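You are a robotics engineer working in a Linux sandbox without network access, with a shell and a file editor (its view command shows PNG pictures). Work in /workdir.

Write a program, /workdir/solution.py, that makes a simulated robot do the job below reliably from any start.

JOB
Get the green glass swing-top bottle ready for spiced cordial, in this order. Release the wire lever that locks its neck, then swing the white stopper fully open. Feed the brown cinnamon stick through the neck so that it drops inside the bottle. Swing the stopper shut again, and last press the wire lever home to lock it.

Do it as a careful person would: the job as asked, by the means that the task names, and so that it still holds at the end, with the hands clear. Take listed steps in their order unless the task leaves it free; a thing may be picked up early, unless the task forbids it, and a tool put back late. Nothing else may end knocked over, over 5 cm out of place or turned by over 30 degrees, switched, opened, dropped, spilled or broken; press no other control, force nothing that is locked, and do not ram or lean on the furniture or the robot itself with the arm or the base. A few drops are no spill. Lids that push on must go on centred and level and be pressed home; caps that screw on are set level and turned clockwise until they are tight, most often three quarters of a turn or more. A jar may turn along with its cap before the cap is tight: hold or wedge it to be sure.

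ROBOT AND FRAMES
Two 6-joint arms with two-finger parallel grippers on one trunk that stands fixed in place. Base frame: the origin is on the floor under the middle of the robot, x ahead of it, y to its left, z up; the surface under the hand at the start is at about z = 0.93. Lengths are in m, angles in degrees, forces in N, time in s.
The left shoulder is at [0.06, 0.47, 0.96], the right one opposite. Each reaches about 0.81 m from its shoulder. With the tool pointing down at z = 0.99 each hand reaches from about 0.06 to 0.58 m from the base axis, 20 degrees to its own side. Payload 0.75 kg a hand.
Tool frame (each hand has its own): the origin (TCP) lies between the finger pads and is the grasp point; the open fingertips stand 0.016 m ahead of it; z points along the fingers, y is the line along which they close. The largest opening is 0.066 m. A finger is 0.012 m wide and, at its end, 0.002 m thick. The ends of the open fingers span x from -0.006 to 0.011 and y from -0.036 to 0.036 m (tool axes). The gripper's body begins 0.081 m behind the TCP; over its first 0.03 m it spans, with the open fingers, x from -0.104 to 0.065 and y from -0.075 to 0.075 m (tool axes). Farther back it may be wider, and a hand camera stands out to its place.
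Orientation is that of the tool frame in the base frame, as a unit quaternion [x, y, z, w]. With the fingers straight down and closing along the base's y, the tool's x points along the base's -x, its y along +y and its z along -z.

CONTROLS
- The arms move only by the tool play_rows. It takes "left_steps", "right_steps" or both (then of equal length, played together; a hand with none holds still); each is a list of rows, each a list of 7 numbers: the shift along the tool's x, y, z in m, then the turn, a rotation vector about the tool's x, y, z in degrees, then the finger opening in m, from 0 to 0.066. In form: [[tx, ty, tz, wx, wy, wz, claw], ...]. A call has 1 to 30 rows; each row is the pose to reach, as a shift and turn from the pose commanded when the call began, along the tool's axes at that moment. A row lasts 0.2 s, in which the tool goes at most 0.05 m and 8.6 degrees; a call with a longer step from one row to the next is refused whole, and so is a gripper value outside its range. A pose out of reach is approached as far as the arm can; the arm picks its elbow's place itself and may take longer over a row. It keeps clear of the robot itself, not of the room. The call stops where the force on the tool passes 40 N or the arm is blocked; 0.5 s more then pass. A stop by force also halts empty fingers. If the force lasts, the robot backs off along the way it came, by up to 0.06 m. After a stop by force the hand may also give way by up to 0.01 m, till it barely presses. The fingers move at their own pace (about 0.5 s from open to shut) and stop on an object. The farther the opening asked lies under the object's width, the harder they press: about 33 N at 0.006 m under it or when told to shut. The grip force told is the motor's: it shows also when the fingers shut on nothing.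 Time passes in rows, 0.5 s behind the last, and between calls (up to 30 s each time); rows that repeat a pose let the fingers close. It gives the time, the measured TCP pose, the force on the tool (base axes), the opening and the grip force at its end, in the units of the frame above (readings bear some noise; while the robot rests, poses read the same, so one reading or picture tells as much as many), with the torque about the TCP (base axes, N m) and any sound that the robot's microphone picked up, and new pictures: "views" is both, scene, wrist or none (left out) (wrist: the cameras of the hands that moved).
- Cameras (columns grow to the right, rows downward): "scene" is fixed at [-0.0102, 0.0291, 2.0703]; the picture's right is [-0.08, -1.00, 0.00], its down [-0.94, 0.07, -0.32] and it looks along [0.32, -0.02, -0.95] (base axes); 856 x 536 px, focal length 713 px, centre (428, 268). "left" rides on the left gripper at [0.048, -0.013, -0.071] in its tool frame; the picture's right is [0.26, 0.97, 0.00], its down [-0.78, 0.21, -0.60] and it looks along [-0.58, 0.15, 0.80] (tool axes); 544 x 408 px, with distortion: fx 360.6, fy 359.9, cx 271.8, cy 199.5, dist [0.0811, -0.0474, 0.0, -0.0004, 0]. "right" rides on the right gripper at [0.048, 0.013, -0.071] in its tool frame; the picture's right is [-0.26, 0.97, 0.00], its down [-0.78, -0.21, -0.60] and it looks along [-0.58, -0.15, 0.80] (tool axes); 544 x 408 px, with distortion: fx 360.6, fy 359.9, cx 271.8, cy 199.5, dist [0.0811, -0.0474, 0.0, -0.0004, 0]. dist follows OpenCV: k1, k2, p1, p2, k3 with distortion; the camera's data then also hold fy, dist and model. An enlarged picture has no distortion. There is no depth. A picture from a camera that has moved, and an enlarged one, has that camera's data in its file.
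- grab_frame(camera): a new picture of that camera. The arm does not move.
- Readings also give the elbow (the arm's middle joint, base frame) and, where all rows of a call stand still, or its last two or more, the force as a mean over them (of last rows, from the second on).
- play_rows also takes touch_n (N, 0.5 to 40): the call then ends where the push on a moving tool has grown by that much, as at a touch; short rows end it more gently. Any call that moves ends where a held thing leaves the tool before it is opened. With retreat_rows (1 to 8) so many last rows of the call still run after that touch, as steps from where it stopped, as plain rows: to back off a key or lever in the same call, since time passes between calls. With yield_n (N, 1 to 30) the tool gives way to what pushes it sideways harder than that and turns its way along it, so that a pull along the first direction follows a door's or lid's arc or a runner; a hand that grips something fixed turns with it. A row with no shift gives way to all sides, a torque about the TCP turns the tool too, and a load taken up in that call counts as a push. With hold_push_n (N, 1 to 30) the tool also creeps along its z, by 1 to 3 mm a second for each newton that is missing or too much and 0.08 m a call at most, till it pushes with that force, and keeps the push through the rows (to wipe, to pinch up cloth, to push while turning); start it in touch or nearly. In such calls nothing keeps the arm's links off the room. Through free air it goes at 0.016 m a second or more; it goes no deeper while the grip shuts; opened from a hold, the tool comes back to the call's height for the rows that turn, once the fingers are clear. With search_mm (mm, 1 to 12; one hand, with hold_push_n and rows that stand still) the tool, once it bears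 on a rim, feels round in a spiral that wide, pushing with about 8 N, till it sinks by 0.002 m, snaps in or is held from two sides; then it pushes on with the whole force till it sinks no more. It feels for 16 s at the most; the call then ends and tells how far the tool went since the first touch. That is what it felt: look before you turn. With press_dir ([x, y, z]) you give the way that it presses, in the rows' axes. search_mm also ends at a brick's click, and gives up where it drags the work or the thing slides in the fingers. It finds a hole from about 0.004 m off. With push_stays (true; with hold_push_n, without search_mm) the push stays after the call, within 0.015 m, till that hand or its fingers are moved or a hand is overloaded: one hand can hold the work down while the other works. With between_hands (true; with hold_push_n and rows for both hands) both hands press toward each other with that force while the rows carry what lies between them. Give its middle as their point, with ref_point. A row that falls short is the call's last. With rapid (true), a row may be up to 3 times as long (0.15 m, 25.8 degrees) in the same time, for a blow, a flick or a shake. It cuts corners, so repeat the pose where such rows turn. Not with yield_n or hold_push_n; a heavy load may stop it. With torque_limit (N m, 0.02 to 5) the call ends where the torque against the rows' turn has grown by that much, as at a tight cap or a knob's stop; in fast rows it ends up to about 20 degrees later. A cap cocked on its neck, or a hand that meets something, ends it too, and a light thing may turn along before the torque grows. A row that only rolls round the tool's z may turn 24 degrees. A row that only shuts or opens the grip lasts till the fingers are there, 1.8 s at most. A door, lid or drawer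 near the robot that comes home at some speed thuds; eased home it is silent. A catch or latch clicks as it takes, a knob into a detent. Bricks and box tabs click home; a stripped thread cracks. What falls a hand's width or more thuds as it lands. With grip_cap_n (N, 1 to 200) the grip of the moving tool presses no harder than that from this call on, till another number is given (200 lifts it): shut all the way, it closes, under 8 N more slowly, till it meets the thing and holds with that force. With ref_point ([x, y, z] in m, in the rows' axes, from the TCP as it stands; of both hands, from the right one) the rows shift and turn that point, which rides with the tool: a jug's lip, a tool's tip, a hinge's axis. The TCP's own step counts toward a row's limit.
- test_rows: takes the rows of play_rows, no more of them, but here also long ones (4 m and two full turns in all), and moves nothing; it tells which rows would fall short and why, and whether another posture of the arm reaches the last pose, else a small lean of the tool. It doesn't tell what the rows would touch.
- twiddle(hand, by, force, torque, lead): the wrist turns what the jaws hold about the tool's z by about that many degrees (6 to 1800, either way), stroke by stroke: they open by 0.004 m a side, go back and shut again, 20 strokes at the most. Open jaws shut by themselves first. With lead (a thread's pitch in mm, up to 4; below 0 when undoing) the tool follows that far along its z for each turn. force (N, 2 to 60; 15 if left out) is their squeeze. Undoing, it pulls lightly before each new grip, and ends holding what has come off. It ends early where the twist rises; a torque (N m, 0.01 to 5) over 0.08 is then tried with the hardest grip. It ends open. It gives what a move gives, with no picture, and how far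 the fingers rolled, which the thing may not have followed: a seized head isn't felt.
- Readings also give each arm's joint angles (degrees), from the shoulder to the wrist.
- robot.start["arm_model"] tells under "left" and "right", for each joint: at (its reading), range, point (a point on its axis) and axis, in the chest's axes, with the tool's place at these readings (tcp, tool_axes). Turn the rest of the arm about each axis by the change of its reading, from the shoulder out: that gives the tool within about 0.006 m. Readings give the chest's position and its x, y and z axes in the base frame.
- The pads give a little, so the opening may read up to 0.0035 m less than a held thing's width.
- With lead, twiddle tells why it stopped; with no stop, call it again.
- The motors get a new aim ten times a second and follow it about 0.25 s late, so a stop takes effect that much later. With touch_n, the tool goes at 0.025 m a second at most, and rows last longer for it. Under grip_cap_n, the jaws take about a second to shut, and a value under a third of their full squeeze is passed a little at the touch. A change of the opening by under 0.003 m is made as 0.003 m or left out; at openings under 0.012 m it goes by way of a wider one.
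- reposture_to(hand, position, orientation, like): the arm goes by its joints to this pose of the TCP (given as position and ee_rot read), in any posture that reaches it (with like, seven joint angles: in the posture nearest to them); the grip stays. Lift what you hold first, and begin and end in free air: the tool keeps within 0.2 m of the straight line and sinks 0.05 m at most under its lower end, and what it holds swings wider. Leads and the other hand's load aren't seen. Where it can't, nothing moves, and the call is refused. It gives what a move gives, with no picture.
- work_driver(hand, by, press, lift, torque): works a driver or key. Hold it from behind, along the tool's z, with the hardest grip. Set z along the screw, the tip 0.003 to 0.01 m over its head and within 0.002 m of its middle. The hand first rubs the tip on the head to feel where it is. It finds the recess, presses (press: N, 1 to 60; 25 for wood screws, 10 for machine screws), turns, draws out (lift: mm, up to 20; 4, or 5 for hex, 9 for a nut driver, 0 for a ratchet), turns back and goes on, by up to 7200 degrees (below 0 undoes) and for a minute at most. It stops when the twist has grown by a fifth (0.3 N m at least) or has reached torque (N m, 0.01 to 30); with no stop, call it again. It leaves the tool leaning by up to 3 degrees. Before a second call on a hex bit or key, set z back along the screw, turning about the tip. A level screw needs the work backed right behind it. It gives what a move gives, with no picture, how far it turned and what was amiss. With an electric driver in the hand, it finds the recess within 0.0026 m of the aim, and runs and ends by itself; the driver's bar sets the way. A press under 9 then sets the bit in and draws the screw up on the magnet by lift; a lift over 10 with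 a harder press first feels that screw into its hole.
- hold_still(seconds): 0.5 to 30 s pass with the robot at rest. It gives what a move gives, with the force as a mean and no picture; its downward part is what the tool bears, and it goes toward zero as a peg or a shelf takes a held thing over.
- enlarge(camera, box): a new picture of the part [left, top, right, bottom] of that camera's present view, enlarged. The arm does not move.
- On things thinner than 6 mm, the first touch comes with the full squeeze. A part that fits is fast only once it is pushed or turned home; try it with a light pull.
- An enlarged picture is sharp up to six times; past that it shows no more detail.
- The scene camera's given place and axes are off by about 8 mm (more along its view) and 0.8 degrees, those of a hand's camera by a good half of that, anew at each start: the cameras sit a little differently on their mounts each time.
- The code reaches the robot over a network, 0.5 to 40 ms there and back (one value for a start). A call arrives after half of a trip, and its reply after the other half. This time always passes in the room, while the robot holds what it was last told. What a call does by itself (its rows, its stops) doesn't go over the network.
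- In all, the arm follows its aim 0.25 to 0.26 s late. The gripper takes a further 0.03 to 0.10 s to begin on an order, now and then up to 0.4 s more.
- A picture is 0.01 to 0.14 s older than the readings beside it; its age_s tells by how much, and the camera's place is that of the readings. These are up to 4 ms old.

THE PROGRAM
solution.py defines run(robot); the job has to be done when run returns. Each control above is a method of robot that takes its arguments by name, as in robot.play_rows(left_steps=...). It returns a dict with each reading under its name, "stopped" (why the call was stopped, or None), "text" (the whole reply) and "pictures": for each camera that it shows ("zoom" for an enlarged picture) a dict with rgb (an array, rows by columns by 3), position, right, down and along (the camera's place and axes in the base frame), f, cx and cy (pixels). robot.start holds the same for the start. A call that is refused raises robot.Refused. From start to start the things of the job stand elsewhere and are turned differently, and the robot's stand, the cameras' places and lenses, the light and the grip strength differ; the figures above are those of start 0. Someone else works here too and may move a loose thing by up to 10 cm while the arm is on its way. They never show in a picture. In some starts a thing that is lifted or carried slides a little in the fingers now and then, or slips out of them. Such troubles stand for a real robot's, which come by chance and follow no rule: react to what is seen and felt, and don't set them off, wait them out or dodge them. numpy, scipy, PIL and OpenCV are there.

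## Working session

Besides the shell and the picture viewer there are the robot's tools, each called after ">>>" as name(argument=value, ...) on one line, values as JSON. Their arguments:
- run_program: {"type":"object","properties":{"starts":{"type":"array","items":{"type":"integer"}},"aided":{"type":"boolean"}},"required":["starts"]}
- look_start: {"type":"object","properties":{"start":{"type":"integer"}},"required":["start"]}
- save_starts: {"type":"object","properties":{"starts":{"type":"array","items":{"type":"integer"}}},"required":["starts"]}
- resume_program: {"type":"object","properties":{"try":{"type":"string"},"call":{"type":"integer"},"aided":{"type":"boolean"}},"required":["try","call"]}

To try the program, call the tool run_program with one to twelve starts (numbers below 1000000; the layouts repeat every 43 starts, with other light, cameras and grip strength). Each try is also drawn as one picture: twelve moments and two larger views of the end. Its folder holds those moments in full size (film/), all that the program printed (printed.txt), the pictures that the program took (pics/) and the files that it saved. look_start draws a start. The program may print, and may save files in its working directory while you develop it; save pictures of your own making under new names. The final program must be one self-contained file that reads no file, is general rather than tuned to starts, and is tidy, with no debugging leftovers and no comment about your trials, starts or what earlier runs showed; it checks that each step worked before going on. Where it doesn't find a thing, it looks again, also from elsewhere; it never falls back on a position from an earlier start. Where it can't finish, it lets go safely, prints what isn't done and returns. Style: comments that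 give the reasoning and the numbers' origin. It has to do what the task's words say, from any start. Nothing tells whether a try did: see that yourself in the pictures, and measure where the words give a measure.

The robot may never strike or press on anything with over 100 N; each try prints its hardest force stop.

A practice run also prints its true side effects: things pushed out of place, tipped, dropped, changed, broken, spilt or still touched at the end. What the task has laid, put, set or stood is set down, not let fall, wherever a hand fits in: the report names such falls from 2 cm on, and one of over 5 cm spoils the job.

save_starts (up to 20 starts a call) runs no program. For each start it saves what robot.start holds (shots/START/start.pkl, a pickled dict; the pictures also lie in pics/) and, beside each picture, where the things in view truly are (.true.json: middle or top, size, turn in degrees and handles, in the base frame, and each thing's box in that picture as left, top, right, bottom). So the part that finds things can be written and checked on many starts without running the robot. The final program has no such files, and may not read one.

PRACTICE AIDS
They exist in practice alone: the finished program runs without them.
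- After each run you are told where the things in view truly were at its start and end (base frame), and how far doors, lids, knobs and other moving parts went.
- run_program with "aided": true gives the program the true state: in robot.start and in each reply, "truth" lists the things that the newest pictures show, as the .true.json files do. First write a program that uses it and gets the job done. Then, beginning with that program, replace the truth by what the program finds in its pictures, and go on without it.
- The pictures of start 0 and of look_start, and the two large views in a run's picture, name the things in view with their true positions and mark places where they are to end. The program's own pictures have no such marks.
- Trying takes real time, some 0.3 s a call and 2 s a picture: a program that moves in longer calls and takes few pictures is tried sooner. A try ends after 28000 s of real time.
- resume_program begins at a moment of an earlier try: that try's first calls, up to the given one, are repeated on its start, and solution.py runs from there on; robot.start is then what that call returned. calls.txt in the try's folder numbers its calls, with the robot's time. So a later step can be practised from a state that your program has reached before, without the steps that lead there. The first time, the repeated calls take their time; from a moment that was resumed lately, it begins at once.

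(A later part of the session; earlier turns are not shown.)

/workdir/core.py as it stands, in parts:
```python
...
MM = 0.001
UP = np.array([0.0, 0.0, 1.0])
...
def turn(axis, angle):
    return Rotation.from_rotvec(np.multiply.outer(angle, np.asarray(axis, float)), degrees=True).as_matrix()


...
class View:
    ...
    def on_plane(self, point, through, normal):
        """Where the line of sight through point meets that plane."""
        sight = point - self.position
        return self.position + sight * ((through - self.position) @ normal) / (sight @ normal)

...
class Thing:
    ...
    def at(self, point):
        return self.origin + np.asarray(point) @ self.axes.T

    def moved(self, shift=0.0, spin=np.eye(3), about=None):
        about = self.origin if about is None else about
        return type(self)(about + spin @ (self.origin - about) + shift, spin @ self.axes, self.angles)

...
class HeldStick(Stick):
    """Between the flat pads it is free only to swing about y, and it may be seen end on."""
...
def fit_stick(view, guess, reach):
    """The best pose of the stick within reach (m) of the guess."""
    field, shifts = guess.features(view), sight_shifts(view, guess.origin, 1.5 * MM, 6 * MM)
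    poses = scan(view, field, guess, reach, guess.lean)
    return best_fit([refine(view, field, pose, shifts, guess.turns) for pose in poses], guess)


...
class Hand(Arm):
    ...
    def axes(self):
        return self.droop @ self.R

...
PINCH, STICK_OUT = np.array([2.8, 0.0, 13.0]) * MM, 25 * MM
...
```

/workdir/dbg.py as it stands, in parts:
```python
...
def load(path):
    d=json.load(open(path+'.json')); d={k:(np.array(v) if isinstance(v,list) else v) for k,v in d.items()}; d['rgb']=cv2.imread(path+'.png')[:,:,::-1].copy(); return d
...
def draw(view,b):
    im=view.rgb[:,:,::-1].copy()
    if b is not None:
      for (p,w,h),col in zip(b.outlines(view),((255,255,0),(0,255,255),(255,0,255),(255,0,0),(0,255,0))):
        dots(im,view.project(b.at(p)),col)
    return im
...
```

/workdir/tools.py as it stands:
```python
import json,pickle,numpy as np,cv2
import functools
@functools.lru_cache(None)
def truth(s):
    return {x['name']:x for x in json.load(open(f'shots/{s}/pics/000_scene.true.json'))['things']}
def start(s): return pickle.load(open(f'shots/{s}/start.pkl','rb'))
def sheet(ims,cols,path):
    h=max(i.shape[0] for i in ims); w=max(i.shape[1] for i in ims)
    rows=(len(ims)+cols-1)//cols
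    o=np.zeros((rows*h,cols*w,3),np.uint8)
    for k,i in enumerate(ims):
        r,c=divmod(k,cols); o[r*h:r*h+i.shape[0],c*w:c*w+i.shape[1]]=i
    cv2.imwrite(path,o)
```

View /workdir/tmp/a.png

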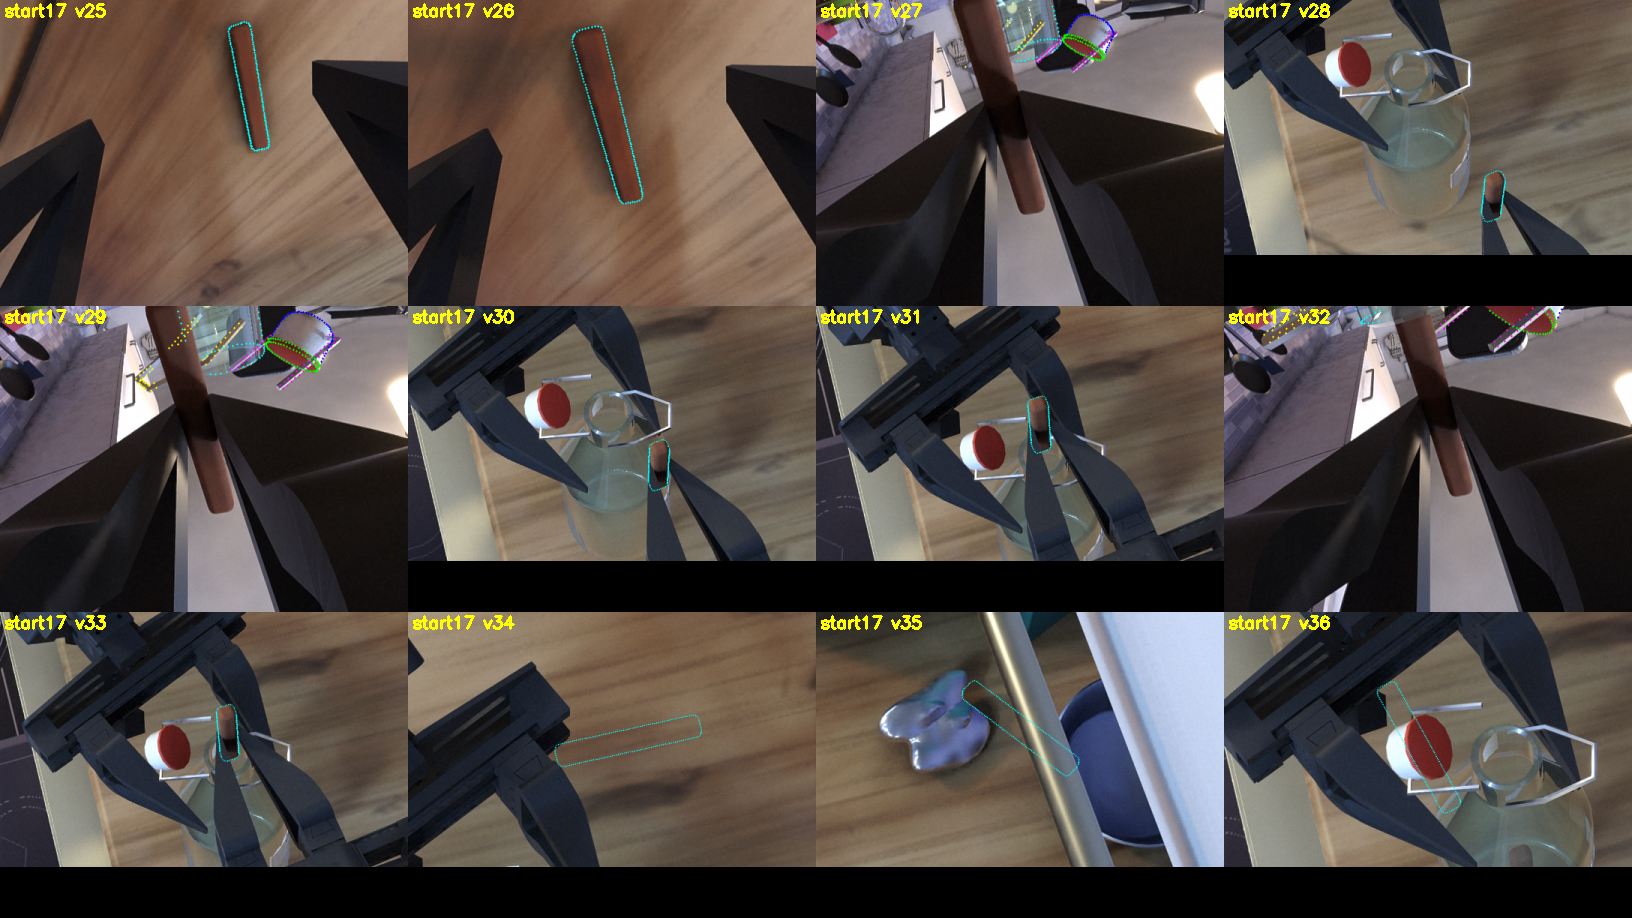

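```bash
cd /workdir; cat > t7.py <<'EOF'
from dbg import *
import time
ims=[]
END=np.array([0.035,0,0])
for tag in ('hover','hover2','in'):
    v,w,p,A,gap,b,held,T=pickle.load(open(f'runs/019_start0/both_{tag}.pkl','rb'))
    st=T['cinnamon stick'];rel=np.array(st['centre'])-np.array(T['apple bottle']['centre'])-UP*0.104
    print(tag,'held',(held.origin*1000).round(1),held.axes[:,0].round(2),'truth in tool',((b.origin+rel-p)@A*1000).round(1),w.size,w.f,w.dist)
    for slid,dz,sw in ((0,0,0),(9,0,4),(-9,2,12),(5,-3,-25),(0,4,37),(18,0,-10)):
        g=HeldStick(p+A@held.origin,A@held.axes);g0=g;g=g.moved(g.axes[:,0]*slid*MM+A[:,2]*dz*MM,turn(A[:,1],sw),p+A@PINCH)
        t0=time.time();s=fit_stick(w,g,0.02)
        o=[(w.on_plane(s.at(END*k),g.origin,g.axes[:,2])-g.at(END*k))@g.axes[:,0]*1000+slid for k in (1,-1)]
        print('  ',slid,dz,sw,'slide by ends',np.round(o,1),'fit',((s.origin-p)@A*1000).round(1),(A.T@s.axes[:,0]).round(2),round(s.score,2),round(time.time()-t0,1))
        if slid in(0,18) and sw in(0,-10): ims.append(draw(w,s))
sheet(ims,3,'tmp/a.png')
EOF
python t7.py
```

```text
hover held [-8.2 -0.6 14.5] [ 0.99 -0.02  0.1 ] truth in tool [-12.2   1.   11.5] [544 410] [455.4 455.4] None
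   0 0 0 slide by ends [0.8 4.4] fit [-8.2 -1.  18.4] [ 1.   -0.02  0.08] 0.81 0.2
   9 0 4 slide by ends [0.8 0.9] fit [-8.2 -1.  18.4] [ 1.   -0.02  0.08] 0.81 0.2
   -9 2 12 slide by ends [ 1.5 -6.6] fit [-7.9 -0.8 17.4] [ 1.   -0.02  0.06] 0.8 0.2
   5 -3 -25 slide by ends [ 3.7 17. ] fit [-10.2  -4.9  27.2] [0.92 0.01 0.39] 0.38 0.3
   0 4 37 slide by ends [5.6 7.2] fit [-5.2 -1.3 34. ] [ 0.89 -0.01 -0.45] 0.42 0.2
   18 0 -10 slide by ends [ 1.2 11.8] fit [-8.3 -1.2 18.8] [ 1.   -0.02  0.09] 0.81 0.2
hover2 held [-8.2 -0.5 12. ] [1. 0. 0.] truth in tool [-10.3   0.2  14.2] [544 410] [447.4 447.4] None
   0 0 0 slide by ends [ 2.1 10.7] fit [-9.  -2.2 23.4] [ 1.   -0.   -0.01] 0.79 0.2
   9 0 4 slide by ends [2.4 7.4] fit [-8.8 -2.  22.8] [ 1.    0.   -0.02] 0.79 0.2
   -9 2 12 slide by ends [4.5 1.1] fit [-8.7 -2.1 23. ] [ 1.    0.   -0.02] 0.78 0.2
   5 -3 -25 slide by ends [ 2.2 11.2] fit [-7.5 -3.5 17. ] [0.89 0.01 0.46] 0.38 0.3
   0 4 37 slide by ends [13.9 26.6] fit [-4.6 -3.4 41.1] [ 0.84  0.02 -0.54] 0.5 0.2
   18 0 -10 slide by ends [ 1.7 17.5] fit [-9.2 -2.3 24. ] [ 1.   -0.    0.01] 0.78 0.2
in held [-8.2 -0.5 12. ] [1. 0. 0.] truth in tool [-11.    0.4  13.6] [544 410] [447.4 447.4] None
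   0 0 0 slide by ends [-10.   -6.8] fit [-20.4  -0.6  17.1] [ 1.   -0.01  0.02] 0.71 0.2
   9 0 4 slide by ends [-10.  -12.5] fit [-19.8  -0.3  15.7] [ 1.   -0.01 -0.01] 0.7 0.2
   -9 2 12 slide by ends [ -8.1 -12.6] fit [-20.5  -1.6  21.4] [ 1.    0.01 -0.1 ] 0.69 0.2
   5 -3 -25 slide by ends [ 2.4 17.7] fit [-10.4  -5.4  28.1] [0.91 0.01 0.4 ] 0.27 0.2
   0 4 37 slide by ends [-3.5  5.7] fit [-15.7  -1.8  39.1] [ 0.81  0.   -0.59] 0.41 0.2
   18 0 -10 slide by ends [ 5.1 17.7] fit [-4.8 -1.6 20.7] [ 1.   -0.01  0.04] 0.47 0.2
```

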